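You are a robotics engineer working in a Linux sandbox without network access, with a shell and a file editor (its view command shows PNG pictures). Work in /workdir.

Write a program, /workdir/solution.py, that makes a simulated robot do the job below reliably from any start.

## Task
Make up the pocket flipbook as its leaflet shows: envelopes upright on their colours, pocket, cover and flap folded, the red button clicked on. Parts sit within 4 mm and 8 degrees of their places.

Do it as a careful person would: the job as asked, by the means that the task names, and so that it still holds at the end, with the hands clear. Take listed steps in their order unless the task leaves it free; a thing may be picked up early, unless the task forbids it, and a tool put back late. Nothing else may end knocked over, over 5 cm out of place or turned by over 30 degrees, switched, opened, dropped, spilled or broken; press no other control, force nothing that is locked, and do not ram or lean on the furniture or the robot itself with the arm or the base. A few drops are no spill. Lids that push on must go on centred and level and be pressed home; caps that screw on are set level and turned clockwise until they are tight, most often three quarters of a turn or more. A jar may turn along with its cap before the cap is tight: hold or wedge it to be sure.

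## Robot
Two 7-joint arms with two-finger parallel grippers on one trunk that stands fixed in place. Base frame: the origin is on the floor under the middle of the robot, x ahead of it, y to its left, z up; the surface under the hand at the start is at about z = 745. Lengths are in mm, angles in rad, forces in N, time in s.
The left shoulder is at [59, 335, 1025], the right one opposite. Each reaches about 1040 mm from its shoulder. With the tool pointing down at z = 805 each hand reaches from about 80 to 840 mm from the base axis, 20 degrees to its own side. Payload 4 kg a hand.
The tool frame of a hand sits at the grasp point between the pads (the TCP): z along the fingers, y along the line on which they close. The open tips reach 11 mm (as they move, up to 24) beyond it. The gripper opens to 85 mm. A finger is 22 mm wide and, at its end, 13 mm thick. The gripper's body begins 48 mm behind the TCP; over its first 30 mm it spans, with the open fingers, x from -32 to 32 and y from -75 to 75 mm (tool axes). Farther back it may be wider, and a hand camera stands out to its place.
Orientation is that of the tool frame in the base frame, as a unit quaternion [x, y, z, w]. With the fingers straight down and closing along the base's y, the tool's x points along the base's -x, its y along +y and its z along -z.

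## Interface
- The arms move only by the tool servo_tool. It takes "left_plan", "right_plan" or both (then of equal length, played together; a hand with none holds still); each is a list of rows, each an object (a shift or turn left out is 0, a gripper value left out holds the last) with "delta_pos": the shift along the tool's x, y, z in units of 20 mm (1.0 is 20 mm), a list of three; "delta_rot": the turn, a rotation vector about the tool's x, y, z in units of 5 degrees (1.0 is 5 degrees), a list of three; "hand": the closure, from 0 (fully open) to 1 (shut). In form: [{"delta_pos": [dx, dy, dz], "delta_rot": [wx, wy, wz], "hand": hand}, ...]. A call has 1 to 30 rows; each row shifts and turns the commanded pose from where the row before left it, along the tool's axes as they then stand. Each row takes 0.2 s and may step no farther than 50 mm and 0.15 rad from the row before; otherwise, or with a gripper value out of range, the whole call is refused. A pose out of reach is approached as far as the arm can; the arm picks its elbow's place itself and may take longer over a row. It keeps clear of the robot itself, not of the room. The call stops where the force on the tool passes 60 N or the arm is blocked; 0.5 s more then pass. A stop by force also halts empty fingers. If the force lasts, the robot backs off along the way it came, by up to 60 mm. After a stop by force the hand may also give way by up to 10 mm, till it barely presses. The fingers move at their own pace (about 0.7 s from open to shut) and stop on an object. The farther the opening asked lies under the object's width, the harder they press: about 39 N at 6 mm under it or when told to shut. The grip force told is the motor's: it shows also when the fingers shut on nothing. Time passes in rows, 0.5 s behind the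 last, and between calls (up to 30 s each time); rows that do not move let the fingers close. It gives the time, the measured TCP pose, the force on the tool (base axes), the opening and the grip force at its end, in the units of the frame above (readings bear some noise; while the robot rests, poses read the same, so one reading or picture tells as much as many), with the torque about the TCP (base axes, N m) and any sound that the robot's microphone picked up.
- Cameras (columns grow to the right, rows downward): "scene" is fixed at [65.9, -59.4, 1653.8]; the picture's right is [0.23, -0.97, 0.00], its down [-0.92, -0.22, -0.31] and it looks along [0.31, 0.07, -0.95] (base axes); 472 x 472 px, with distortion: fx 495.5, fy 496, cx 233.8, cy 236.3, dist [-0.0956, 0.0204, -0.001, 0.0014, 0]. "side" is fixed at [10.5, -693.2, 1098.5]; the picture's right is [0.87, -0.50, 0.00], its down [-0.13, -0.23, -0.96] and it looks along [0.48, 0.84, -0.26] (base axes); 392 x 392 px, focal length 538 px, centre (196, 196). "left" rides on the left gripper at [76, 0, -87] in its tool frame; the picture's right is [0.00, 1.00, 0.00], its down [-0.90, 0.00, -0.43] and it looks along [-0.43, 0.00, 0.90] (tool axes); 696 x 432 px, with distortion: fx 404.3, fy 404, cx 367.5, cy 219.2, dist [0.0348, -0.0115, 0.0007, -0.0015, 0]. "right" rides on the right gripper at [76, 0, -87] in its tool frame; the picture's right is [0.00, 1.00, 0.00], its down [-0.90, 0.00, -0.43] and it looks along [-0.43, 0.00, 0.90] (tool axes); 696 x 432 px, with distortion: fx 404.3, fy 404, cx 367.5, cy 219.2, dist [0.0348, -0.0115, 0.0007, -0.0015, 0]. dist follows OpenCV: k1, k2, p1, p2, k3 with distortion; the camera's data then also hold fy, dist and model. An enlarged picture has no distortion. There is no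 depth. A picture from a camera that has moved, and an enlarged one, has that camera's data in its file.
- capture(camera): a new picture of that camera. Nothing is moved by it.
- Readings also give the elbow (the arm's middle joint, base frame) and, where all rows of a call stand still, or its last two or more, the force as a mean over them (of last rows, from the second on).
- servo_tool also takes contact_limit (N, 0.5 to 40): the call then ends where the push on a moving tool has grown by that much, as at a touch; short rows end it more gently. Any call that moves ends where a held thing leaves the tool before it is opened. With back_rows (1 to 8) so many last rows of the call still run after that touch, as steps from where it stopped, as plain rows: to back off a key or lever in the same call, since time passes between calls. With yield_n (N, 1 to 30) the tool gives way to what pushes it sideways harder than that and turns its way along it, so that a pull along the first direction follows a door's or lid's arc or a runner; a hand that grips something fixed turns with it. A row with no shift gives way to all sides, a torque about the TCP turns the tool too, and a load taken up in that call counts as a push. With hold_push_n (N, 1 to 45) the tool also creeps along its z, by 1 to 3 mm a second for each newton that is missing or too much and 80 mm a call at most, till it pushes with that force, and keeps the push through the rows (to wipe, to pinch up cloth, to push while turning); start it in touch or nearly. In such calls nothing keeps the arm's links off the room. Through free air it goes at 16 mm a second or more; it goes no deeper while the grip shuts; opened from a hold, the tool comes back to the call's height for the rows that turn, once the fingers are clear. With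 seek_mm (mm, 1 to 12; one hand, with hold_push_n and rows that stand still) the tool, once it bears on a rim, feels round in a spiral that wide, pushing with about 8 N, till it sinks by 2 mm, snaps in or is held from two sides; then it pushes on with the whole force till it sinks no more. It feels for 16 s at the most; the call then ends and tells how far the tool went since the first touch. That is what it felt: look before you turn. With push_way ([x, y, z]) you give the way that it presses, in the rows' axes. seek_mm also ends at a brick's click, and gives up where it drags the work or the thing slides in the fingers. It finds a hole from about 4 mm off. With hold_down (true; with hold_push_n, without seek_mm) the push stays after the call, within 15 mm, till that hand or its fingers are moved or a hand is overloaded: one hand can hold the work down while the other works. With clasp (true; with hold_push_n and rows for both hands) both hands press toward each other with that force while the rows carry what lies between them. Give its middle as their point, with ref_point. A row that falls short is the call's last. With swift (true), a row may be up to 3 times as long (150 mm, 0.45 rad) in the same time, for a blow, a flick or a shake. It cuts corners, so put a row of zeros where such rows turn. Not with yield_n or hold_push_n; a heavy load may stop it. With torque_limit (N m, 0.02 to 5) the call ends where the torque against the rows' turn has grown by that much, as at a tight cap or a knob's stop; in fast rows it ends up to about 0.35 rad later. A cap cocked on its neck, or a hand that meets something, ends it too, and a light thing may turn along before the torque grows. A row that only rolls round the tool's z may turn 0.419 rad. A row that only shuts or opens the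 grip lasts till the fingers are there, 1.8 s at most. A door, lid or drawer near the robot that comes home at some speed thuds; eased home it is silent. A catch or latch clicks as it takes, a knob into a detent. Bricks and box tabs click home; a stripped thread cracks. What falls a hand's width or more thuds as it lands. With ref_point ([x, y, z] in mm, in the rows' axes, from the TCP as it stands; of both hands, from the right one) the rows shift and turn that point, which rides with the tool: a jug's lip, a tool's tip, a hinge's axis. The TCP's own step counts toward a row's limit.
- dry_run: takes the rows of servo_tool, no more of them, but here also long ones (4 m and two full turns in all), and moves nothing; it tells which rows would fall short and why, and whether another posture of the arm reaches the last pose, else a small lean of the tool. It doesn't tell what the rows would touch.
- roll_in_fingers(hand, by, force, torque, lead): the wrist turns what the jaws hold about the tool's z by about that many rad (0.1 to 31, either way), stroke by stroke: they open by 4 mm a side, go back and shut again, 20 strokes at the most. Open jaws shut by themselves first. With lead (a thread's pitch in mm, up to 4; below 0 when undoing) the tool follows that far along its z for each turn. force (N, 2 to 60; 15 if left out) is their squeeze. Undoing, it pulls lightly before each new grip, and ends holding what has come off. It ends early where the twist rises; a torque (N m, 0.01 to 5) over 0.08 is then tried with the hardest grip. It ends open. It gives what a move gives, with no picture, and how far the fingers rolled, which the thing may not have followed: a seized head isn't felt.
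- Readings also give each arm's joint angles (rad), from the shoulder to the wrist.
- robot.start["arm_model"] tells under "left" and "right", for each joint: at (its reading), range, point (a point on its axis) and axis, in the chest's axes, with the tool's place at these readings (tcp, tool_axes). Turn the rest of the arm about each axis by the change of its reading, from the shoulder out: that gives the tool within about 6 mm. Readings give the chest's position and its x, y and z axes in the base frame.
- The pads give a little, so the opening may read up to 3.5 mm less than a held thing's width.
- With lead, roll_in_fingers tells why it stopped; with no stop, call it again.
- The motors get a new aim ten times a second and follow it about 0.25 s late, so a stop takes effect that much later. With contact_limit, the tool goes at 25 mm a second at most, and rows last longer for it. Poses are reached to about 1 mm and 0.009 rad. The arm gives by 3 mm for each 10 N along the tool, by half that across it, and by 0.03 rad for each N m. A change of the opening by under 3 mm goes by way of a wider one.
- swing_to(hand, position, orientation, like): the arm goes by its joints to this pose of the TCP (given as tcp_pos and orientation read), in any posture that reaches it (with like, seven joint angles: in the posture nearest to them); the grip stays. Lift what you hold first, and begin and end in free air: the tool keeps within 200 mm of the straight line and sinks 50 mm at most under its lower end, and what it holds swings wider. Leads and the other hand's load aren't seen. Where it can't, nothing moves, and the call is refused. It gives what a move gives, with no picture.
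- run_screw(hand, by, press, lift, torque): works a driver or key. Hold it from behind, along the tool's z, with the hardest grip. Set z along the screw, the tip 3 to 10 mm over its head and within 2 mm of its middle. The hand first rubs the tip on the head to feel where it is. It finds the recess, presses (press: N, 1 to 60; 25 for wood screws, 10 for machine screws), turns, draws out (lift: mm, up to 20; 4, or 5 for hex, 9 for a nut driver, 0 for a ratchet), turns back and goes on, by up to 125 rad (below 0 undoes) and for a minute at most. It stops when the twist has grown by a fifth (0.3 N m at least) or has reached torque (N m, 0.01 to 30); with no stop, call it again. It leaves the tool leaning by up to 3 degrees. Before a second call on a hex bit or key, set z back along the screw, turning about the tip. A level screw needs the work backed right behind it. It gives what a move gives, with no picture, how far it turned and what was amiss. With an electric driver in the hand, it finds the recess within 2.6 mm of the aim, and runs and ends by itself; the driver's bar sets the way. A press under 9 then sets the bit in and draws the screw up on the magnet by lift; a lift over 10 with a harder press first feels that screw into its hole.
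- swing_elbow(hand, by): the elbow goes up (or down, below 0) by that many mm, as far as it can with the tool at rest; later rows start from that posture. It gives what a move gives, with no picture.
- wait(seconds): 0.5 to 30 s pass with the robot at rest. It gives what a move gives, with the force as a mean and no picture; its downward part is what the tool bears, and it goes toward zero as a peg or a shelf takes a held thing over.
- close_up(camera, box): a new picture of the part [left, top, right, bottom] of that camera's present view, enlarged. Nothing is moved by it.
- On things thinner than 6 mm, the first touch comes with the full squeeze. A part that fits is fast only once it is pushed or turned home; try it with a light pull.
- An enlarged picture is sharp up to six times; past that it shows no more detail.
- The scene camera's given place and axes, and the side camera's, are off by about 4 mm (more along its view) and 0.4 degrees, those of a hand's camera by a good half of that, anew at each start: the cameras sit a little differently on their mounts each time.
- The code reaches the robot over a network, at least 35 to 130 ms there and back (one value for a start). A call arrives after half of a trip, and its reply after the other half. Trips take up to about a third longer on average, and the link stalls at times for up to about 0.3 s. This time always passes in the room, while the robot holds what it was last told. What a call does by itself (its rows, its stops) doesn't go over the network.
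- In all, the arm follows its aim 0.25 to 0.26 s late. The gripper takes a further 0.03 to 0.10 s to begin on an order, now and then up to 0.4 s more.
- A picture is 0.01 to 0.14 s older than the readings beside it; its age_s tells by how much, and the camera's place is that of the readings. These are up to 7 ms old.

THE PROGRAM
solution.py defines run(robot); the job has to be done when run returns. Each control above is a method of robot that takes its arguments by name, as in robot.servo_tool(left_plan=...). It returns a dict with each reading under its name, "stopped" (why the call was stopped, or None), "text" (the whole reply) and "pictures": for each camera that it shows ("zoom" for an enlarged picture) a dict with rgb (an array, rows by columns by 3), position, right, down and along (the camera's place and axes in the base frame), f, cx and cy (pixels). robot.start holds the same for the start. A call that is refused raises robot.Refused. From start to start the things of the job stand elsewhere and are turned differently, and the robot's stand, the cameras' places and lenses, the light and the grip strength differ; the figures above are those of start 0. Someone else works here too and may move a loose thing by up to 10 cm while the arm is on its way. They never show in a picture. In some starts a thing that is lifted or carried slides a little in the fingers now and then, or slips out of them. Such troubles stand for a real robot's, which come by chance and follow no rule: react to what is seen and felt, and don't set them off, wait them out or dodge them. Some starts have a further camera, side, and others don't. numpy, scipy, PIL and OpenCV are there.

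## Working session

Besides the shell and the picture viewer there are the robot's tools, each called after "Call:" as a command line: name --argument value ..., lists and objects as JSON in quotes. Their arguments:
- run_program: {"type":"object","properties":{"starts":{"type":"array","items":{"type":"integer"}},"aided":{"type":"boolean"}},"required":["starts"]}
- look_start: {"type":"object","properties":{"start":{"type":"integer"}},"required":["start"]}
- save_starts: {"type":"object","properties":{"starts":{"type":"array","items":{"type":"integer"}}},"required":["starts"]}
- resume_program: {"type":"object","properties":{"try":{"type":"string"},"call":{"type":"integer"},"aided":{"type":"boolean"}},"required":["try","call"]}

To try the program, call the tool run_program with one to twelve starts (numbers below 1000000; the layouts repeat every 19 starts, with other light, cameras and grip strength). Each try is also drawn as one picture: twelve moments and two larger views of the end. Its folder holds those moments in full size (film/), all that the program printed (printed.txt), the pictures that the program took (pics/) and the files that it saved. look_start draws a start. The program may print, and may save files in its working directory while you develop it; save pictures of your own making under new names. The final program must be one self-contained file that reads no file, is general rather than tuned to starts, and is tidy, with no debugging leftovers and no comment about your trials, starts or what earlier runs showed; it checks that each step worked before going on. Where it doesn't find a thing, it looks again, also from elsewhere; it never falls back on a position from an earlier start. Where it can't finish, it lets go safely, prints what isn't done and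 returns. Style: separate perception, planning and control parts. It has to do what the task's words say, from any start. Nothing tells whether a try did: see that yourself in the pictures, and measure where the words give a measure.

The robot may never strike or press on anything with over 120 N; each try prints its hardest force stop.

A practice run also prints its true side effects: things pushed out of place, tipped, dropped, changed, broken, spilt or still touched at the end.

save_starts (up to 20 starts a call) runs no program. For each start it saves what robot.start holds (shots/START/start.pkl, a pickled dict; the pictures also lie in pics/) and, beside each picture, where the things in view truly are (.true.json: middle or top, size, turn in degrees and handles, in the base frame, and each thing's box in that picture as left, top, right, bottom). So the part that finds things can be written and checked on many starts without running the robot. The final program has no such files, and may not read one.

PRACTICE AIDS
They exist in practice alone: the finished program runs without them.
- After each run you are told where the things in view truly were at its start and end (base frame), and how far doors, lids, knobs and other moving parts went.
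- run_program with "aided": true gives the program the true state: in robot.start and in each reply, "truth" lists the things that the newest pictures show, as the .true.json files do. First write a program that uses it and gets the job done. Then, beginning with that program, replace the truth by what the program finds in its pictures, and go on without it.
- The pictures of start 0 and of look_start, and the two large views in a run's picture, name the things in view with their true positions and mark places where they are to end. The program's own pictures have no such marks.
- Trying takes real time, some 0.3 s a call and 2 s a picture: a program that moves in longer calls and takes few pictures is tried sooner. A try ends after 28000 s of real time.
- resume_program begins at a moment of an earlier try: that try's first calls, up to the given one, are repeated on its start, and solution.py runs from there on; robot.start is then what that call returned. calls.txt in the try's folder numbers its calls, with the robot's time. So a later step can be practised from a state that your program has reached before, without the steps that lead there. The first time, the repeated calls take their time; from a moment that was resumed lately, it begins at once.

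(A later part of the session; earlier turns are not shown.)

Call:
run_program --starts '[319,320,321,322,323,324,325,326,327,328,329,330]'

```text
start 319: the program ran to its end; ended at 631 s after 316 calls; force stops 0; side effects: none; picture: runs/128_start319/film.png
truly, at the start (base frame, mm): scored flipbook middle [430.0, -76.0, 755.0], turned -97.0 degrees; hook-backed envelope middle [520.0, 107.0, 759.0], turned -87.0 degrees; hook-backed envelope middle [309.0, -249.0, 759.0], turned -97.0 degrees; hook-backed envelope middle [394.0, -259.0, 759.0], turned -97.0 degrees; hook-backed envelope middle [434.0, 103.0, 759.0], turned -87.0 degrees; closure button middle [529.0, -309.0, 751.0], turned 76.0 degrees; snowy roof middle [422.0, 198.0, 775.0], turned -90.0 degrees; window wall middle [519.0, 230.0, 780.0], turned -90.0 degrees; envelope rest middle [477.0, 105.0, 751.0], turned 3.0 degrees; tall fir half middle [581.0, 210.0, 797.0], turned -90.0 degrees; scored flipbook cover middle [442.0, 16.0, 751.0], turned to 6.9 degrees (shut 90.0, open 0.0); envelope rest middle [352.0, -254.0, 751.0], turned -7.0 degrees; battery tea light middle [320.0, 205.0, 763.0], turned -90.0 degrees; gable wall middle [581.0, 294.0, 806.0], turned -90.0 degrees; short fir half middle [519.0, 314.0, 785.0], turned -90.0 degrees; scored flipbook spine middle [436.0, -29.0, 746.0], turned to -0.0 degrees (shut 90.0, open 0.0)
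truly, at the end (base frame, mm): scored flipbook middle [433.0, -87.0, 755.0], turned -98.0 degrees; hook-backed envelope middle [464.0, -89.0, 753.0], turned 82.0 degrees; hook-backed envelope middle [402.0, -81.0, 753.0], turned 82.0 degrees; hook-backed envelope middle [466.0, -90.0, 748.0], turned -97.0 degrees; hook-backed envelope middle [403.0, -83.0, 748.0], turned -98.0 degrees; closure button middle [431.0, -106.0, 764.0], turned 130.0 degrees; village base middle [350.0, 430.0, 754.0], turned -90.0 degrees; envelope rest middle [352.0, -254.0, 751.0], turned -7.0 degrees; short fir half middle [519.0, 314.0, 785.0], turned -90.0 degrees; card holder middle [550.0, 430.0, 752.0], turned -90.0 degrees; battery tea light middle [320.0, 205.0, 763.0], turned -90.0 degrees; snowy roof middle [422.0, 198.0, 775.0], turned -90.0 degrees; gable wall middle [581.0, 294.0, 806.0], turned -90.0 degrees; window wall middle [519.0, 230.0, 780.0], turned -90.0 degrees; tall fir half middle [581.0, 210.0, 797.0], turned -90.0 degrees; scored flipbook wing middle [427.0, -130.0, 751.0], turned to 87.0 degrees (shut 90.0, open 0.0)
truly, parts that move: scored flipbook cover turns from 90 (shut) to 0 (open) degrees: 6.9 at the start, 2.8 to 95.6 on the way, 84.5 at the end; scored flipbook spine turns from 90 (shut) to 0 (open) degrees: -0 at the start, -3.2 to 99.9 on the way, 95.2 at the end; scored flipbook gusset turns from 90 (shut) to 0 (open) degrees: -0 at the start, -0 to 89.1 on the way, 81.8 at the end; scored flipbook wing turns from 90 (shut) to 0 (open) degrees: -0 at the start, -1.7 to 97.9 on the way, 87 at the end; scored flipbook pocket turns from 90 (shut) to 0 (open) degrees: 20 at the start, 13 to 98.7 on the way, 96.9 at the end; scored flipbook closure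 flap turns from 90 (shut) to 0 (open) degrees: 22 at the start, -0.2 to 94.3 on the way, 92 at the end
The flipbook is made up.

start 320: the program ran to its end; ended at 581 s after 291 calls; force stops 0; side effects: none; picture: runs/128_start320/film.png
truly, at the start (base frame, mm): scored flipbook middle [429.0, -41.0, 755.0], turned -100.0 degrees; hook-backed envelope middle [398.0, 151.0, 759.0], turned -88.0 degrees; hook-backed envelope middle [331.0, -211.0, 759.0], turned -110.0 degrees; hook-backed envelope middle [412.0, -240.0, 759.0], turned -110.0 degrees; hook-backed envelope middle [312.0, 148.0, 759.0], turned -88.0 degrees; closure button middle [368.0, -125.0, 751.0], turned 73.0 degrees; pocket flipbook leaflet middle [629.0, -63.0, 878.0], turned -86.0 degrees; envelope rest middle [372.0, -226.0, 751.0], turned -20.0 degrees; scored flipbook closure flap middle [417.0, -110.0, 752.0], turned to 22.0 degrees (shut 90.0, open 0.0); tall fir half middle [581.0, 260.0, 797.0], turned -90.0 degrees; window wall middle [519.0, 280.0, 780.0], turned -90.0 degrees; scored flipbook wing middle [420.0, -89.0, 746.0], turned to -0.0 degrees (shut 90.0, open 0.0); snowy roof middle [422.0, 248.0, 775.0], turned -90.0 degrees; gable wall middle [581.0, 344.0, 806.0], turned -90.0 degrees; scored flipbook cover middle [444.0, 51.0, 751.0], turned to 6.9 degrees (shut 90.0, open 0.0); envelope rest middle [355.0, 150.0, 751.0], turned 2.0 degrees
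truly, at the end (base frame, mm): scored flipbook middle [430.0, -44.0, 755.0], turned -100.0 degrees; hook-backed envelope middle [460.0, -46.0, 753.0], turned 80.0 degrees; hook-backed envelope middle [400.0, -37.0, 753.0], turned 80.0 degrees; hook-backed envelope middle [460.0, -48.0, 748.0], turned -100.0 degrees; hook-backed envelope middle [398.0, -37.0, 748.0], turned -100.0 degrees; closure button middle [426.0, -63.0, 764.0], turned 2.0 degrees; village base middle [350.0, 480.0, 754.0], turned -90.0 degrees; door wall middle [519.0, 448.0, 796.0], turned -90.0 degrees; short fir half middle [519.0, 364.0, 785.0], turned -90.0 degrees; window wall middle [519.0, 532.0, 790.0], turned -90.0 degrees; battery tea light middle [320.0, 255.0, 763.0], turned -90.0 degrees; snowy roof middle [422.0, 248.0, 775.0], turned -90.0 degrees; window wall middle [519.0, 280.0, 780.0], turned -90.0 degrees; window wall middle [581.0, 428.0, 790.0], turned -90.0 degrees; envelope rest middle [372.0, -226.0, 751.0], turned -20.0 degrees; gable wall middle [581.0, 344.0, 806.0], turned -90.0 degrees
truly, parts that move: scored flipbook closure flap turns from 90 (shut) to 0 (open) degrees: 22 at the start, -0.2 to 92 on the way, 89.7 at the end; scored flipbook wing turns from 90 (shut) to 0 (open) degrees: -0 at the start, -1.7 to 107.6 on the way, 89.4 at the end; scored flipbook cover turns from 90 (shut) to 0 (open) degrees: 6.9 at the start, 2.8 to 96.3 on the way, 91.4 at the end; scored flipbook spine turns from 90 (shut) to 0 (open) degrees: -0 at the start, -3.2 to 99.9 on the way, 88.3 at the end; scored flipbook gusset turns from 90 (shut) to 0 (open) degrees: -0 at the start, -0 to 90.7 on the way, 87.6 at the end; scored flipbook pocket turns from 90 (shut) to 0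 (open) degrees: 20 at the start, 8.2 to 97.7 on the way, 91.2 at the end
The flipbook is made up.

start 321: the program ran to its end; ended at 562 s after 298 calls; force stops 0; side effects: none; picture: runs/128_start321/film.png
truly, at the start (base frame, mm): scored flipbook middle [437.0, -16.0, 755.0], turned -104.0 degrees; hook-backed envelope middle [440.0, 177.0, 759.0], turned -70.0 degrees; hook-backed envelope middle [451.0, -202.0, 759.0], turned -75.0 degrees; hook-backed envelope middle [535.0, -180.0, 759.0], turned -75.0 degrees; hook-backed envelope middle [360.0, 147.0, 759.0], turned -70.0 degrees; closure button middle [317.0, -11.0, 751.0], turned 150.0 degrees; snowy roof middle [472.0, 298.0, 775.0], turned -90.0 degrees; window wall middle [569.0, 330.0, 780.0], turned -90.0 degrees; tall fir half middle [631.0, 310.0, 797.0], turned -90.0 degrees; envelope rest middle [400.0, 162.0, 751.0], turned 20.0 degrees; scored flipbook cover middle [459.0, 75.0, 751.0], turned to 6.9 degrees (shut 90.0, open 0.0); battery tea light middle [370.0, 305.0, 763.0], turned -90.0 degrees; gable wall middle [631.0, 394.0, 806.0], turned -90.0 degrees; short fir half middle [569.0, 414.0, 785.0], turned -90.0 degrees; scored flipbook spine middle [448.0, 30.0, 746.0], turned to -0.0 degrees (shut 90.0, open 0.0); envelope rest middle [493.0, -191.0, 751.0], turned 15.0 degrees
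truly, at the end (base frame, mm): scored flipbook middle [437.0, -23.0, 755.0], turned -104.0 degrees; hook-backed envelope middle [468.0, -28.0, 753.0], turned 76.0 degrees; hook-backed envelope middle [408.0, -14.0, 753.0], turned 76.0 degrees; hook-backed envelope middle [468.0, -30.0, 748.0], turned -103.0 degrees; hook-backed envelope middle [409.0, -15.0, 748.0], turned -104.0 degrees; closure button middle [433.0, -41.0, 764.0], turned 108.0 degrees; village base middle [400.0, 530.0, 754.0], turned -90.0 degrees; battery tea light middle [370.0, 305.0, 763.0], turned -90.0 degrees; snowy roof middle [472.0, 298.0, 775.0], turned -90.0 degrees; short fir half middle [569.0, 414.0, 785.0], turned -90.0 degrees; door wall middle [569.0, 498.0, 796.0], turned -90.0 degrees; window wall middle [569.0, 330.0, 780.0], turned -90.0 degrees; window wall middle [569.0, 582.0, 790.0], turned -90.0 degrees; gable wall middle [631.0, 394.0, 806.0], turned -90.0 degrees; window wall middle [631.0, 478.0, 790.0], turned -90.0 degrees; envelope rest middle [400.0, 162.0, 751.0], turned 20.0 degrees
truly, parts that move: scored flipbook cover turns from 90 (shut) to 0 (open) degrees: 6.9 at the start, 2.8 to 106.1 on the way, 95.6 at the end; scored flipbook spine turns from 90 (shut) to 0 (open) degrees: -0 at the start, -3.2 to 99.9 on the way, 84 at the end; scored flipbook closure flap turns from 90 (shut) to 0 (open) degrees: 22 at the start, -0.1 to 88.7 on the way, 85.2 at the end; scored flipbook wing turns from 90 (shut) to 0 (open) degrees: -0 at the start, -2 to 108.9 on the way, 93.8 at the end; scored flipbook gusset turns from 90 (shut) to 0 (open) degrees: -0 at the start, -0 to 89.9 on the way, 82.2 at the end; scored flipbook pocket turns from 90 (shut) to 0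 (open) degrees: 20 at the start, 13.7 to 100.5 on the way, 96.5 at the end
The flipbook is made up.

start 322: the program ran to its end; ended at 549 s after 297 calls; force stops 0; side effects: none; picture: runs/128_start322/film.png
truly, at the start (base frame, mm): scored flipbook middle [354.0, -19.0, 755.0], turned -94.0 degrees; hook-backed envelope middle [424.0, 174.0, 759.0], turned -109.0 degrees; hook-backed envelope middle [359.0, -179.0, 759.0], turned -101.0 degrees; hook-backed envelope middle [444.0, -196.0, 759.0], turned -101.0 degrees; hook-backed envelope middle [342.0, 201.0, 759.0], turned -109.0 degrees; closure button middle [248.0, -142.0, 751.0], turned -127.0 degrees; tall fir half middle [531.0, 310.0, 797.0], turned -90.0 degrees; window wall middle [469.0, 330.0, 780.0], turned -90.0 degrees; pocket flipbook leaflet middle [639.0, -14.0, 878.0], turned -90.0 degrees; envelope rest middle [383.0, 188.0, 751.0], turned -19.0 degrees; snowy roof middle [372.0, 298.0, 775.0], turned -90.0 degrees; gable wall middle [531.0, 394.0, 806.0], turned -90.0 degrees; scored flipbook cover middle [359.0, 74.0, 751.0], turned to 6.9 degrees (shut 90.0, open 0.0); short fir half middle [469.0, 414.0, 785.0], turned -90.0 degrees; envelope rest middle [402.0, -188.0, 751.0], turned -11.0 degrees; scored flipbook spine middle [357.0, 29.0, 746.0], turned to -0.0 degrees (shut 90.0, open 0.0)
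truly, at the end (base frame, mm): scored flipbook middle [353.0, -21.0, 755.0], turned -95.0 degrees; hook-backed envelope middle [385.0, -21.0, 753.0], turned 85.0 degrees; hook-backed envelope middle [321.0, -16.0, 753.0], turned 85.0 degrees; hook-backed envelope middle [384.0, -24.0, 748.0], turned -95.0 degrees; hook-backed envelope middle [322.0, -17.0, 748.0], turned -95.0 degrees; closure button middle [351.0, -40.0, 764.0], turned -130.0 degrees; door wall middle [469.0, 498.0, 796.0], turned -90.0 degrees; short fir half middle [469.0, 414.0, 785.0], turned -90.0 degrees; snowy roof middle [372.0, 298.0, 775.0], turned -90.0 degrees; village base middle [300.0, 530.0, 754.0], turned -90.0 degrees; window wall middle [469.0, 330.0, 780.0], turned -90.0 degrees; battery tea light middle [270.0, 305.0, 763.0], turned -90.0 degrees; gable wall middle [531.0, 394.0, 806.0], turned -90.0 degrees; window wall middle [469.0, 582.0, 790.0], turned -90.0 degrees; window wall middle [531.0, 478.0, 790.0], turned -90.0 degrees; tall fir half middle [531.0, 310.0, 797.0], turned -90.0 degrees
truly, parts that move: scored flipbook cover turns from 90 (shut) to 0 (open) degrees: 6.9 at the start, 2.9 to 97.7 on the way, 95.1 at the end; scored flipbook spine turns from 90 (shut) to 0 (open) degrees: -0 at the start, -3.2 to 99.9 on the way, 84.6 at the end; scored flipbook gusset turns from 90 (shut) to 0 (open) degrees: -0 at the start, -0 to 90.7 on the way, 85.3 at the end; scored flipbook pocket turns from 90 (shut) to 0 (open) degrees: 20 at the start, 9.7 to 98 on the way, 93.4 at the end; scored flipbook wing turns from 90 (shut) to 0 (open) degrees: -0 at the start, -1.8 to 106.9 on the way, 90.1 at the end; scored flipbook closure flap turns from 90 (shut) to 0 (open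) degrees: 22 at the start, -0.2 to 90.8 on the way, 89 at the end
The flipbook is made up.

start 323: the program ran to its end; ended at 560 s after 288 calls; force stops 0; side effects: none; picture: runs/128_start323/film.png
truly, at the start (base frame, mm): scored flipbook middle [326.0, 0.0, 755.0], turned -69.0 degrees; hook-backed envelope middle [450.0, 196.0, 759.0], turned -83.0 degrees; hook-backed envelope middle [347.0, -198.0, 759.0], turned -85.0 degrees; hook-backed envelope middle [432.0, -190.0, 759.0], turned -85.0 degrees; hook-backed envelope middle [365.0, 186.0, 759.0], turned -83.0 degrees; closure button middle [485.0, 4.0, 751.0], turned -83.0 degrees; pocket flipbook leaflet middle [636.0, 41.0, 878.0], turned -89.0 degrees; envelope rest middle [390.0, -194.0, 751.0], turned 5.0 degrees; tall fir half middle [531.0, 310.0, 797.0], turned -90.0 degrees; window wall middle [469.0, 330.0, 780.0], turned -90.0 degrees; envelope rest middle [407.0, 191.0, 751.0], turned 7.0 degrees; gable wall middle [531.0, 394.0, 806.0], turned -90.0 degrees; snowy roof middle [372.0, 298.0, 775.0], turned -90.0 degrees; scored flipbook closure flap middle [351.0, -66.0, 752.0], turned to 22.0 degrees (shut 90.0, open 0.0); short fir half middle [469.0, 414.0, 785.0], turned -90.0 degrees; scored flipbook wing middle [344.0, -45.0, 746.0], turned to -0.0 degrees (shut 90.0, open 0.0)
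truly, at the end (base frame, mm): scored flipbook middle [349.0, -18.0, 755.0], turned -76.0 degrees; hook-backed envelope middle [380.0, -9.0, 753.0], turned 104.0 degrees; hook-backed envelope middle [319.0, -25.0, 753.0], turned 104.0 degrees; hook-backed envelope middle [379.0, -11.0, 748.0], turned -76.0 degrees; hook-backed envelope middle [320.0, -26.0, 748.0], turned -76.0 degrees; closure button middle [353.0, -37.0, 764.0], turned -39.0 degrees; door wall middle [469.0, 498.0, 796.0], turned -90.0 degrees; short fir half middle [469.0, 414.0, 785.0], turned -90.0 degrees; snowy roof middle [372.0, 298.0, 775.0], turned -90.0 degrees; village base middle [300.0, 530.0, 754.0], turned -90.0 degrees; window wall middle [469.0, 330.0, 780.0], turned -90.0 degrees; battery tea light middle [270.0, 305.0, 763.0], turned -90.0 degrees; gable wall middle [531.0, 394.0, 806.0], turned -90.0 degrees; window wall middle [469.0, 582.0, 790.0], turned -90.0 degrees; window wall middle [531.0, 478.0, 790.0], turned -90.0 degrees; card holder middle [500.0, 530.0, 752.0], turned -90.0 degrees
truly, parts that move: scored flipbook closure flap turns from 90 (shut) to 0 (open) degrees: 22 at the start, -0.2 to 92.3 on the way, 90.3 at the end; scored flipbook wing turns from 90 (shut) to 0 (open) degrees: -0 at the start, -2 to 108.1 on the way, 88.7 at the end; scored flipbook spine turns from 90 (shut) to 0 (open) degrees: -0 at the start, -3.2 to 99.9 on the way, 86.9 at the end; scored flipbook cover turns from 90 (shut) to 0 (open) degrees: 6.9 at the start, 2.9 to 96.3 on the way, 92.8 at the end; scored flipbook gusset turns from 90 (shut) to 0 (open) degrees: -0 at the start, -0 to 109.8 on the way, 105.1 at the end; scored flipbook pocket turns from 90 (shut) to 0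 (open) degrees: 20 at the start, -1.7 to 101.9 on the way, 73.4 at the end
The flipbook is made up.

start 324: the program ran to its end; ended at 589 s after 282 calls; force stops 0; side effects: none; picture: runs/128_start324/film.png
truly, at the start (base frame, mm): scored flipbook middle [380.0, -39.0, 755.0], turned -78.0 degrees; hook-backed envelope middle [354.0, 173.0, 759.0], turned -82.0 degrees; hook-backed envelope middle [367.0, -174.0, 759.0], turned -81.0 degrees; hook-backed envelope middle [452.0, -160.0, 759.0], turned -81.0 degrees; hook-backed envelope middle [269.0, 162.0, 759.0], turned -82.0 degrees; closure button middle [488.0, -29.0, 751.0], turned -103.0 degrees; tall fir half middle [531.0, 310.0, 797.0], turned -90.0 degrees; window wall middle [469.0, 330.0, 780.0], turned -90.0 degrees; gable wall middle [531.0, 394.0, 806.0], turned -90.0 degrees; snowy roof middle [372.0, 298.0, 775.0], turned -90.0 degrees; short fir half middle [469.0, 414.0, 785.0], turned -90.0 degrees; pocket flipbook leaflet middle [643.0, 15.0, 878.0], turned -89.0 degrees; envelope rest middle [409.0, -167.0, 751.0], turned 9.0 degrees; envelope rest middle [312.0, 168.0, 751.0], turned 8.0 degrees; window wall middle [531.0, 478.0, 790.0], turned -90.0 degrees; scored flipbook cover middle [362.0, 52.0, 751.0], turned to 6.9 degrees (shut 90.0, open 0.0)
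truly, at the end (base frame, mm): scored flipbook middle [378.0, -26.0, 755.0], turned -87.0 degrees; hook-backed envelope middle [409.0, -23.0, 753.0], turned 93.0 degrees; hook-backed envelope middle [347.0, -26.0, 753.0], turned 93.0 degrees; hook-backed envelope middle [409.0, -22.0, 748.0], turned -87.0 degrees; hook-backed envelope middle [348.0, -27.0, 748.0], turned -87.0 degrees; closure button middle [379.0, -45.0, 764.0], turned -55.0 degrees; short fir half middle [469.0, 414.0, 785.0], turned -90.0 degrees; door wall middle [469.0, 498.0, 796.0], turned -90.0 degrees; snowy roof middle [372.0, 298.0, 775.0], turned -90.0 degrees; village base middle [300.0, 530.0, 754.0], turned -90.0 degrees; window wall middle [469.0, 330.0, 780.0], turned -90.0 degrees; battery tea light middle [270.0, 305.0, 763.0], turned -90.0 degrees; gable wall middle [531.0, 394.0, 806.0], turned -90.0 degrees; window wall middle [531.0, 478.0, 790.0], turned -90.0 degrees; tall fir half middle [531.0, 310.0, 797.0], turned -90.0 degrees; card holder middle [500.0, 530.0, 752.0], turned -90.0 degrees
truly, parts that move: scored flipbook cover turns from 90 (shut) to 0 (open) degrees: 6.9 at the start, 2.8 to 96.4 on the way, 87.4 at the end; scored flipbook spine turns from 90 (shut) to 0 (open) degrees: -0 at the start, -3.2 to 99.9 on the way, 92.3 at the end; scored flipbook gusset turns from 90 (shut) to 0 (open) degrees: -0 at the start, -0 to 94.1 on the way, 89 at the end; scored flipbook pocket turns from 90 (shut) to 0 (open) degrees: 20 at the start, 8.5 to 101.2 on the way, 89.8 at the end; scored flipbook wing turns from 90 (shut) to 0 (open) degrees: -0 at the start, -1.8 to 103.9 on the way, 88.4 at the end; scored flipbook closure flap turns from 90 (shut) to 0 (open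) degrees: 22 at the start, -0.3 to 93.7 on the way, 90.7 at the end
The flipbook is made up.

start 325: the program ran to its end; ended at 661 s after 327 calls; force stops 0; side effects: none; picture: runs/128_start325/film.png
truly, at the start (base frame, mm): scored flipbook middle [360.0, -34.0, 755.0], turned -102.0 degrees; hook-backed envelope middle [371.0, 179.0, 759.0], turned -90.0 degrees; hook-backed envelope middle [322.0, -186.0, 759.0], turned -90.0 degrees; hook-backed envelope middle [408.0, -186.0, 759.0], turned -90.0 degrees; hook-backed envelope middle [285.0, 180.0, 759.0], turned -90.0 degrees; closure button middle [268.0, -116.0, 751.0], turned 43.0 degrees; pocket flipbook leaflet middle [570.0, -16.0, 878.0], turned -95.0 degrees; tall fir half middle [531.0, 310.0, 797.0], turned -90.0 degrees; window wall middle [469.0, 330.0, 780.0], turned -90.0 degrees; envelope rest middle [365.0, -186.0, 751.0], turned 0.0 degrees; snowy roof middle [372.0, 298.0, 775.0], turned -90.0 degrees; gable wall middle [531.0, 394.0, 806.0], turned -90.0 degrees; scored flipbook cover middle [379.0, 58.0, 751.0], turned to 6.9 degrees (shut 90.0, open 0.0); envelope rest middle [328.0, 179.0, 751.0], turned 0.0 degrees; scored flipbook spine middle [370.0, 13.0, 746.0], turned to -0.0 degrees (shut 90.0, open 0.0); short fir half middle [469.0, 414.0, 785.0], turned -90.0 degrees
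truly, at the end (base frame, mm): scored flipbook middle [362.0, -36.0, 755.0], turned -98.0 degrees; hook-backed envelope middle [394.0, -39.0, 753.0], turned 82.0 degrees; hook-backed envelope middle [334.0, -30.0, 753.0], turned 82.0 degrees; hook-backed envelope middle [394.0, -41.0, 748.0], turned -98.0 degrees; hook-backed envelope middle [331.0, -30.0, 748.0], turned -98.0 degrees; closure button middle [360.0, -54.0, 764.0], turned 171.0 degrees; short fir half middle [469.0, 414.0, 785.0], turned -90.0 degrees; door wall middle [469.0, 498.0, 796.0], turned -90.0 degrees; snowy roof middle [372.0, 298.0, 775.0], turned -90.0 degrees; village base middle [300.0, 530.0, 754.0], turned -90.0 degrees; window wall middle [469.0, 330.0, 780.0], turned -90.0 degrees; battery tea light middle [270.0, 305.0, 763.0], turned -90.0 degrees; gable wall middle [531.0, 394.0, 806.0], turned -90.0 degrees; window wall middle [469.0, 582.0, 790.0], turned -90.0 degrees; window wall middle [531.0, 478.0, 790.0], turned -90.0 degrees; tall fir half middle [531.0, 310.0, 797.0], turned -90.0 degrees
truly, parts that move: scored flipbook cover turns from 90 (shut) to 0 (open) degrees: 6.9 at the start, 2.9 to 96.8 on the way, 93.1 at the end; scored flipbook spine turns from 90 (shut) to 0 (open) degrees: -0 at the start, -3.2 to 99.9 on the way, 86.6 at the end; scored flipbook gusset turns from 90 (shut) to 0 (open) degrees: -0 at the start, -0 to 88.5 on the way, 77.6 at the end; scored flipbook pocket turns from 90 (shut) to 0 (open) degrees: 20 at the start, 15.1 to 102.4 on the way, 101 at the end; scored flipbook wing turns from 90 (shut) to 0 (open) degrees: -0 at the start, -2 to 102.7 on the way, 88.2 at the end; scored flipbook closure flap turns from 90 (shut) to 0 (open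) degrees: 22 at the start, -0.3 to 92.9 on the way, 90.8 at the end
The flipbook is made up.

start 326: the program ran to its end; ended at 744 s after 351 calls; force stops 0; side effects: none; picture: runs/128_start326/film.png
truly, at the start (base frame, mm): scored flipbook middle [452.0, -33.0, 755.0], turned -86.0 degrees; hook-backed envelope middle [480.0, 137.0, 759.0], turned -80.0 degrees; hook-backed envelope middle [407.0, -232.0, 759.0], turned -90.0 degrees; hook-backed envelope middle [493.0, -233.0, 759.0], turned -90.0 degrees; hook-backed envelope middle [395.0, 122.0, 759.0], turned -80.0 degrees; closure button middle [461.0, -135.0, 751.0], turned -157.0 degrees; snowy roof middle [472.0, 248.0, 775.0], turned -90.0 degrees; window wall middle [569.0, 280.0, 780.0], turned -90.0 degrees; tall fir half middle [631.0, 260.0, 797.0], turned -90.0 degrees; envelope rest middle [438.0, 130.0, 751.0], turned 10.0 degrees; gable wall middle [631.0, 344.0, 806.0], turned -90.0 degrees; short fir half middle [569.0, 364.0, 785.0], turned -90.0 degrees; scored flipbook cover middle [446.0, 60.0, 751.0], turned to 6.9 degrees (shut 90.0, open 0.0); battery tea light middle [370.0, 255.0, 763.0], turned -90.0 degrees; envelope rest middle [450.0, -233.0, 751.0], turned 0.0 degrees; scored flipbook spine middle [449.0, 14.0, 746.0], turned to -0.0 degrees (shut 90.0, open 0.0)
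truly, at the end (base frame, mm): scored flipbook middle [481.0, -60.0, 755.0], turned -86.0 degrees; hook-backed envelope middle [511.0, -54.0, 753.0], turned 94.0 degrees; hook-backed envelope middle [450.0, -60.0, 753.0], turned 94.0 degrees; hook-backed envelope middle [513.0, -57.0, 748.0], turned -86.0 degrees; hook-backed envelope middle [451.0, -61.0, 748.0], turned -86.0 degrees; closure button middle [482.0, -79.0, 764.0], turned 132.0 degrees; village base middle [400.0, 480.0, 754.0], turned -90.0 degrees; battery tea light middle [370.0, 255.0, 763.0], turned -90.0 degrees; door wall middle [569.0, 448.0, 796.0], turned -90.0 degrees; snowy roof middle [472.0, 248.0, 775.0], turned -90.0 degrees; short fir half middle [569.0, 364.0, 785.0], turned -90.0 degrees; window wall middle [569.0, 532.0, 790.0], turned -90.0 degrees; envelope rest middle [450.0, -233.0, 751.0], turned 0.0 degrees; window wall middle [569.0, 280.0, 780.0], turned -90.0 degrees; window wall middle [631.0, 428.0, 790.0], turned -90.0 degrees; gable wall middle [631.0, 344.0, 806.0], turned -90.0 degrees
truly, parts that move: scored flipbook cover turns from 90 (shut) to 0 (open) degrees: 6.9 at the start, 3.2 to 99.8 on the way, 91.5 at the end; scored flipbook spine turns from 90 (shut) to 0 (open) degrees: -0 at the start, -2.6 to 99.8 on the way, 88.2 at the end; scored flipbook closure flap turns from 90 (shut) to 0 (open) degrees: 22 at the start, -0.1 to 98.9 on the way, 96.8 at the end; scored flipbook wing turns from 90 (shut) to 0 (open) degrees: -0 at the start, -2.2 to 104.6 on the way, 82.1 at the end; scored flipbook gusset turns from 90 (shut) to 0 (open) degrees: -0 at the start, -0 to 93.5 on the way, 88.6 at the end; scored flipbook pocket turns from 90 (shut) to 0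 (open) degrees: 20 at the start, 12.8 to 97.6 on the way, 90.3 at the end
The flipbook is made up.

start 327: the program ran to its end; ended at 598 s after 305 calls; force stops 0; side effects: none; picture: runs/128_start327/film.png
truly, at the start (base frame, mm): scored flipbook middle [521.0, -45.0, 755.0], turned -111.0 degrees; hook-backed envelope middle [748.0, 43.0, 759.0], turned -132.0 degrees; hook-backed envelope middle [397.0, -134.0, 759.0], turned -134.0 degrees; hook-backed envelope middle [459.0, -194.0, 759.0], turned -134.0 degrees; hook-backed envelope middle [684.0, 101.0, 759.0], turned -132.0 degrees; closure button middle [407.0, -9.0, 751.0], turned 132.0 degrees; envelope rest middle [428.0, -164.0, 751.0], turned -44.0 degrees; scored flipbook closure flap middle [496.0, -111.0, 752.0], turned to 22.0 degrees (shut 90.0, open 0.0); pocket flipbook leaflet middle [744.0, -286.0, 878.0], turned -134.0 degrees; scored flipbook cover middle [554.0, 42.0, 751.0], turned to 6.9 degrees (shut 90.0, open 0.0); scored flipbook pocket middle [443.0, -28.0, 751.0], turned to 20.0 degrees (shut 90.0, open 0.0); scored flipbook wing middle [504.0, -91.0, 746.0], turned to -0.0 degrees (shut 90.0, open 0.0); scored flipbook gusset middle [462.0, -23.0, 746.0], turned to -0.0 degrees (shut 90.0, open 0.0); scored flipbook spine middle [538.0, -1.0, 746.0], turned to -0.0 degrees (shut 90.0, open 0.0); battery tea light middle [689.0, 237.0, 763.0], turned -135.0 degrees; envelope rest middle [716.0, 72.0, 751.0], turned -42.0 degrees
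truly, at the end (base frame, mm): scored flipbook middle [521.0, -48.0, 755.0], turned -111.0 degrees; hook-backed envelope middle [549.0, -58.0, 753.0], turned 68.0 degrees; hook-backed envelope middle [494.0, -36.0, 753.0], turned 69.0 degrees; hook-backed envelope middle [550.0, -60.0, 748.0], turned -111.0 degrees; hook-backed envelope middle [493.0, -36.0, 748.0], turned -112.0 degrees; closure button middle [514.0, -66.0, 764.0], turned 81.0 degrees; envelope rest middle [428.0, -164.0, 751.0], turned -44.0 degrees
truly, parts that move: scored flipbook closure flap turns from 90 (shut) to 0 (open) degrees: 22 at the start, -0.2 to 88.9 on the way, 86.4 at the end; scored flipbook cover turns from 90 (shut) to 0 (open) degrees: 6.9 at the start, 2.8 to 98.9 on the way, 88.6 at the end; scored flipbook pocket turns from 90 (shut) to 0 (open) degrees: 20 at the start, 5.7 to 95.9 on the way, 84.7 at the end; scored flipbook wing turns from 90 (shut) to 0 (open) degrees: -0 at the start, -1.9 to 103.8 on the way, 92.6 at the end; scored flipbook gusset turns from 90 (shut) to 0 (open) degrees: -0 at the start, -0 to 96.5 on the way, 94 at the end; scored flipbook spine turns from 90 (shut) to 0 (open) degrees: -0 at the start, -3.2 to 99.9 on the way, 91.1 at the end
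The flipbook is made up.

start 328: the program ran to its end; ended at 578 s after 294 calls; force stops 0; side effects: none; picture: runs/128_start328/film.png
truly, at the start (base frame, mm): scored flipbook middle [381.0, -38.0, 755.0], turned -96.0 degrees; hook-backed envelope middle [412.0, 212.0, 759.0], turned -87.0 degrees; hook-backed envelope middle [297.0, -158.0, 759.0], turned -106.0 degrees; hook-backed envelope middle [379.0, -182.0, 759.0], turned -106.0 degrees; hook-backed envelope middle [326.0, 207.0, 759.0], turned -87.0 degrees; closure button middle [276.0, 118.0, 751.0], turned 149.0 degrees; pocket flipbook leaflet middle [608.0, 22.0, 878.0], turned -77.0 degrees; scored flipbook closure flap middle [374.0, -108.0, 752.0], turned to 22.0 degrees (shut 90.0, open 0.0); envelope rest middle [338.0, -170.0, 751.0], turned -16.0 degrees; envelope rest middle [369.0, 210.0, 751.0], turned 3.0 degrees; snowy roof middle [372.0, 298.0, 775.0], turned -90.0 degrees; scored flipbook wing middle [376.0, -86.0, 746.0], turned to -0.0 degrees (shut 90.0, open 0.0); scored flipbook cover middle [391.0, 55.0, 751.0], turned to 6.9 degrees (shut 90.0, open 0.0); tall fir half middle [531.0, 310.0, 797.0], turned -90.0 degrees; window wall middle [469.0, 330.0, 780.0], turned -90.0 degrees; scored flipbook spine middle [386.0, 9.0, 746.0], turned to -0.0 degrees (shut 90.0, open 0.0)
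truly, at the end (base frame, mm): scored flipbook middle [383.0, -29.0, 755.0], turned -97.0 degrees; hook-backed envelope middle [414.0, -31.0, 753.0], turned 83.0 degrees; hook-backed envelope middle [352.0, -24.0, 753.0], turned 83.0 degrees; hook-backed envelope middle [414.0, -32.0, 748.0], turned -97.0 degrees; hook-backed envelope middle [352.0, -25.0, 748.0], turned -97.0 degrees; closure button middle [380.0, -48.0, 764.0], turned 98.0 degrees; door wall middle [469.0, 498.0, 796.0], turned -90.0 degrees; short fir half middle [469.0, 414.0, 785.0], turned -90.0 degrees; snowy roof middle [372.0, 298.0, 775.0], turned -90.0 degrees; village base middle [300.0, 530.0, 754.0], turned -90.0 degrees; window wall middle [469.0, 330.0, 780.0], turned -90.0 degrees; gable wall middle [531.0, 394.0, 806.0], turned -90.0 degrees; battery tea light middle [270.0, 305.0, 763.0], turned -90.0 degrees; window wall middle [469.0, 582.0, 790.0], turned -90.0 degrees; window wall middle [531.0, 478.0, 790.0], turned -90.0 degrees; tall fir half middle [531.0, 310.0, 797.0], turned -90.0 degrees
truly, parts that move: scored flipbook closure flap turns from 90 (shut) to 0 (open) degrees: 22 at the start, -0.3 to 91.9 on the way, 89.8 at the end; scored flipbook wing turns from 90 (shut) to 0 (open) degrees: -0 at the start, -2 to 104.4 on the way, 89.3 at the end; scored flipbook cover turns from 90 (shut) to 0 (open) degrees: 6.9 at the start, 2.8 to 94.1 on the way, 88.7 at the end; scored flipbook spine turns from 90 (shut) to 0 (open) degrees: -0 at the start, -3.2 to 99.9 on the way, 91 at the end; scored flipbook gusset turns from 90 (shut) to 0 (open) degrees: -0 at the start, -0 to 96 on the way, 93.2 at the end; scored flipbook pocket turns from 90 (shut) to 0 (open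) degrees: 20 at the start, 7.6 to 97 on the way, 85.5 at the end
The flipbook is made up.

start 329: the program ran to its end; ended at 574 s after 316 calls; force stops 0; side effects: none; picture: runs/128_start329/film.png
truly, at the start (base frame, mm): scored flipbook middle [456.0, 78.0, 755.0], turned -67.0 degrees; hook-backed envelope middle [435.0, 290.0, 759.0], turned -93.0 degrees; hook-backed envelope middle [393.0, -70.0, 759.0], turned -85.0 degrees; hook-backed envelope middle [478.0, -63.0, 759.0], turned -85.0 degrees; hook-backed envelope middle [349.0, 294.0, 759.0], turned -93.0 degrees; closure button middle [369.0, -136.0, 751.0], turned 19.0 degrees; envelope rest middle [435.0, -66.0, 751.0], turned 5.0 degrees; scored flipbook pocket middle [388.0, 37.0, 751.0], turned to 20.0 degrees (shut 90.0, open 0.0); scored flipbook gusset middle [399.0, 54.0, 746.0], turned to -0.0 degrees (shut 90.0, open 0.0); scored flipbook closure flap middle [483.0, 13.0, 752.0], turned to 22.0 degrees (shut 90.0, open 0.0); scored flipbook wing middle [475.0, 33.0, 746.0], turned to -0.0 degrees (shut 90.0, open 0.0); snowy roof middle [422.0, 398.0, 775.0], turned -90.0 degrees; window wall middle [519.0, 430.0, 780.0], turned -90.0 degrees; envelope rest middle [392.0, 292.0, 751.0], turned -3.0 degrees; scored flipbook spine middle [438.0, 122.0, 746.0], turned to -0.0 degrees (shut 90.0, open 0.0); tall fir half middle [581.0, 410.0, 797.0], turned -90.0 degrees
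truly, at the end (base frame, mm): scored flipbook middle [454.0, 79.0, 755.0], turned -66.0 degrees; hook-backed envelope middle [482.0, 92.0, 753.0], turned 114.0 degrees; hook-backed envelope middle [424.0, 69.0, 753.0], turned 114.0 degrees; hook-backed envelope middle [483.0, 91.0, 748.0], turned -66.0 degrees; hook-backed envelope middle [426.0, 65.0, 748.0], turned -66.0 degrees; closure button middle [461.0, 62.0, 764.0], turned 26.0 degrees; snowy roof middle [422.0, 398.0, 775.0], turned -90.0 degrees; battery tea light middle [320.0, 405.0, 763.0], turned -90.0 degrees; window wall middle [519.0, 430.0, 780.0], turned -90.0 degrees; envelope rest middle [392.0, 292.0, 751.0], turned -3.0 degrees; short fir half middle [519.0, 514.0, 785.0], turned -90.0 degrees; village base middle [350.0, 630.0, 754.0], turned -90.0 degrees; gable wall middle [581.0, 494.0, 806.0], turned -90.0 degrees; tall fir half middle [581.0, 410.0, 797.0], turned -90.0 degrees; window wall middle [581.0, 578.0, 790.0], turned -90.0 degrees; card holder middle [550.0, 630.0, 752.0], turned -90.0 degrees
truly, parts that move: scored flipbook pocket turns from 90 (shut) to 0 (open) degrees: 20 at the start, 11.8 to 98.8 on the way, 90.1 at the end; scored flipbook gusset turns from 90 (shut) to 0 (open) degrees: -0 at the start, -0 to 95.4 on the way, 88.7 at the end; scored flipbook closure flap turns from 90 (shut) to 0 (open) degrees: 22 at the start, -0.1 to 94.5 on the way, 92.4 at the end; scored flipbook wing turns from 90 (shut) to 0 (open) degrees: -0 at the start, -2.3 to 99 on the way, 86.6 at the end; scored flipbook spine turns from 90 (shut) to 0 (open) degrees: -0 at the start, -3.2 to 99.9 on the way, 94.9 at the end; scored flipbook cover turns from 90 (shut) to 0 (open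) degrees: 6.9 at the start, 2.9 to 95.9 on the way, 84.8 at the end
The flipbook is made up.

start 330: the program ran to its end; ended at 542 s after 297 calls; force stops 0; side effects: none; picture: runs/128_start330/film.png
truly, at the start (base frame, mm): scored flipbook middle [372.0, 70.0, 755.0], turned -110.0 degrees; hook-backed envelope middle [348.0, 257.0, 759.0], turned -77.0 degrees; hook-backed envelope middle [298.0, -104.0, 759.0], turned -111.0 degrees; hook-backed envelope middle [378.0, -136.0, 759.0], turned -111.0 degrees; hook-backed envelope middle [265.0, 237.0, 759.0], turned -77.0 degrees; closure button middle [504.0, -165.0, 751.0], turned -15.0 degrees; gable wall middle [531.0, 444.0, 806.0], turned -90.0 degrees; tall fir half middle [531.0, 360.0, 797.0], turned -90.0 degrees; window wall middle [469.0, 380.0, 780.0], turned -90.0 degrees; pocket flipbook leaflet middle [661.0, 51.0, 878.0], turned -89.0 degrees; short fir half middle [469.0, 464.0, 785.0], turned -90.0 degrees; window wall middle [531.0, 528.0, 790.0], turned -90.0 degrees; door wall middle [469.0, 548.0, 796.0], turned -90.0 degrees; snowy roof middle [372.0, 348.0, 775.0], turned -90.0 degrees; envelope rest middle [338.0, -120.0, 751.0], turned -21.0 degrees; scored flipbook closure flap middle [348.0, 4.0, 752.0], turned to 22.0 degrees (shut 90.0, open 0.0)
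truly, at the end (base frame, mm): scored flipbook middle [371.0, 67.0, 755.0], turned -111.0 degrees; hook-backed envelope middle [402.0, 57.0, 753.0], turned 69.0 degrees; hook-backed envelope middle [343.0, 81.0, 753.0], turned 69.0 degrees; hook-backed envelope middle [401.0, 56.0, 748.0], turned -111.0 degrees; hook-backed envelope middle [343.0, 78.0, 748.0], turned -111.0 degrees; closure button middle [364.0, 49.0, 764.0], turned 10.0 degrees; snowy roof middle [372.0, 348.0, 775.0], turned -90.0 degrees; short fir half middle [469.0, 464.0, 785.0], turned -90.0 degrees; window wall middle [469.0, 380.0, 780.0], turned -90.0 degrees; battery tea light middle [270.0, 355.0, 763.0], turned -90.0 degrees; door wall middle [469.0, 548.0, 796.0], turned -90.0 degrees; gable wall middle [531.0, 444.0, 806.0], turned -90.0 degrees; village base middle [300.0, 580.0, 754.0], turned -90.0 degrees; tall fir half middle [531.0, 360.0, 797.0], turned -90.0 degrees; window wall middle [531.0, 528.0, 790.0], turned -90.0 degrees; envelope rest middle [307.0, 247.0, 751.0], turned 13.0 degrees
truly, parts that move: scored flipbook closure flap turns from 90 (shut) to 0 (open) degrees: 22 at the start, -0.2 to 90.8 on the way, 89.1 at the end; scored flipbook spine turns from 90 (shut) to 0 (open) degrees: -0 at the start, -3.2 to 99.9 on the way, 88.1 at the end; scored flipbook cover turns from 90 (shut) to 0 (open) degrees: 6.9 at the start, 2.9 to 95.6 on the way, 91.5 at the end; scored flipbook gusset turns from 90 (shut) to 0 (open) degrees: -0 at the start, -0 to 91.6 on the way, 84.8 at the end; scored flipbook wing turns from 90 (shut) to 0 (open) degrees: -0 at the start, -2.3 to 106.4 on the way, 90 at the end; scored flipbook pocket turns from 90 (shut) to 0 (open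) degrees: 20 at the start, 8.9 to 96.4 on the way, 93.9 at the end
The flipbook is made up.
```

```bash
cd /workdir; grep -n "^POCKET *=\|^COVER *=\|^FLAP *=\|COVER, .*= *Fold\|Fold(" src/a_geom.py; grep -h "GUSSET_TRAVEL *=" old/*.py | sort | uniq -c; ls -t old | head -20; cat /tmp/m120.py | tail -20 | cut -c1-200
```

```text
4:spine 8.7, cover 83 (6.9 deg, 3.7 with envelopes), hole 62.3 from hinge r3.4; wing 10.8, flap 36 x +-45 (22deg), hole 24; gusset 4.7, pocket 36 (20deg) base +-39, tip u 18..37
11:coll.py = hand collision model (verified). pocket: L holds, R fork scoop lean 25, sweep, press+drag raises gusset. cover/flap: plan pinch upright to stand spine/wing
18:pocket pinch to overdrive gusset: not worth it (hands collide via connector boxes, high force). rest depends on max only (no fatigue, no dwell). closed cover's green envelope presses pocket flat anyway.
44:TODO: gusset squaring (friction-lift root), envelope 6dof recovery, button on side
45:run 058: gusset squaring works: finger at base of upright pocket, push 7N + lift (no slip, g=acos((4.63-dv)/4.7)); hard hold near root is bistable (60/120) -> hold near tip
46:run 059: gusset squaring in (final 56..72), cover overdrive 98 lands 73..97 OK. cream fallen on book NOT seen (paleness), false positive on blue patch
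125:POCKET = Fold(-90, 60.0, 4.7, 36.0)
126:COVER = Fold(180, 43.0, 8.7, 83.0)
127:FLAP = Fold(0, 43.0, 10.8, 36.0)
      1 GUSSET_TRAVEL = 4.55
      2 GUSSET_TRAVEL = 4.6
      3 GUSSET_TRAVEL = 4.75
      2 GUSSET_TRAVEL = 4.8
      2 GUSSET_TRAVEL = 4.9
src_128
cand_128.py
cand_125.py
src_125
src_122
cand_122.py
final_119.py
src_119
cand_119.py
final_117.py
src_117
cand_117.py
final_116.py
src_116
cand_116.py
final_108.py
src_108
cand_108.py
src_102
cand_102.py
# book, envelopes (red, green, blue, cream), button, hinges (gusset, pocket, spine, cover, wing, flap)
D={283:((435,-20,-104),[(466,-25,76),(407,-10,76),(466,-28,-104),(407,-12,-104)],(431,-39),(97.8,80.9,83.4,96.2,92.6,86.4)),
284:((354,-21,-94),[(387,-20,86),(325,-17,86),(385,-23,-94),(324,-17,-94)],(353,-39),(86.6,92.1,83.2,96.4,90.4,88.6)),
285:((340,-14,-82),[(372,-7,98),(309,-16,98),(372,-8,-82),(310,-17,-82)],(343,-32),(86.4,92.4,86.4,93.3,83.2,95.8)),
286:((378,-24,-88),[(410,-23,92),(348,-26,93),(410,-23,-88),(350,-26,-87)],(378,-43),(95.5,83.3,89.8,89.8,88.2,90.8)),
287:((362,-41,-96),[(393,-41,84),(332,-34,85),(394,-43,-96),(332,-37,-96)],(360,-60),(84.4,94.3,81.8,97.8,89.1,90)),
288:((457,-71,-87),[(488,-67,94),(427,-71,94),(489,-69,-87),(426,-72,-87)],(458,-90),(86.3,92.5,88.1,91.6,82.1,96.8)),
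289:((522,-49,-111),[(552,-58,69),(494,-37,70),(552,-59,-111),(493,-37,-111)],(515,-67),(82.5,96.2,86.4,93.2,89.1,90)),
290:((381,-31,-96),[(413,-32,84),(351,-25,83),(412,-34,-96),(351,-26,-97)],(379,-49),(81.3,97.4,85.5,94.2,92.7,86.3)),
291:((454,80,-67),[(481,94,113),(425,71,113),(481,92,-67),(426,68,-67)],(461,63),(96.7,82,90.5,89.2,86,93)),
292:((371,66,-110),[(402,59,69),(343,80,70),(401,55,-110),(343,77,-111)],(365,49),(88.2,90.6,86.8,92.9,92,87)),
293:((377,-58,-98),[(408,-60,82),(346,-50,82),(408,-61,-98),(347,-53,-98)],(374,-76),(90.4,88.4,82.5,97.1,89.9,89.1)),
294:((385,91,-99),[(418,89,81),(355,95,81),(416,86,-99),(353,97,-99)],(382,72),(88.5,90.2,88.2,91.5,90,89.1))}
for k,(b,E,bt,h) in D.items():
    a=np.radians(b[2]); R=np.array([[np.cos(a),np.sin(a)],[-np.sin(a),np.cos(a)]])
    L=np.array([R@(np.array(e[:2])-b[:2]) for e in E])
    uc=-43-8.7*np.cos(np.radians(h[2]))+41.5
    W=np.array([[uc,31],[uc,-31],[0,31],[0,-31]])
    h=np.array(h)
    print(k,np.round(np.linalg.norm(L-W,axis=1),1),[int((e[2]-b[2]+90)%180-90) for e in E],np.round(R@(np.array(bt)-b[:2]),1),'panels',np.round(h[::2]+h[1::2]-180,1),'worst hinge',np.round(abs(h-90).m
```

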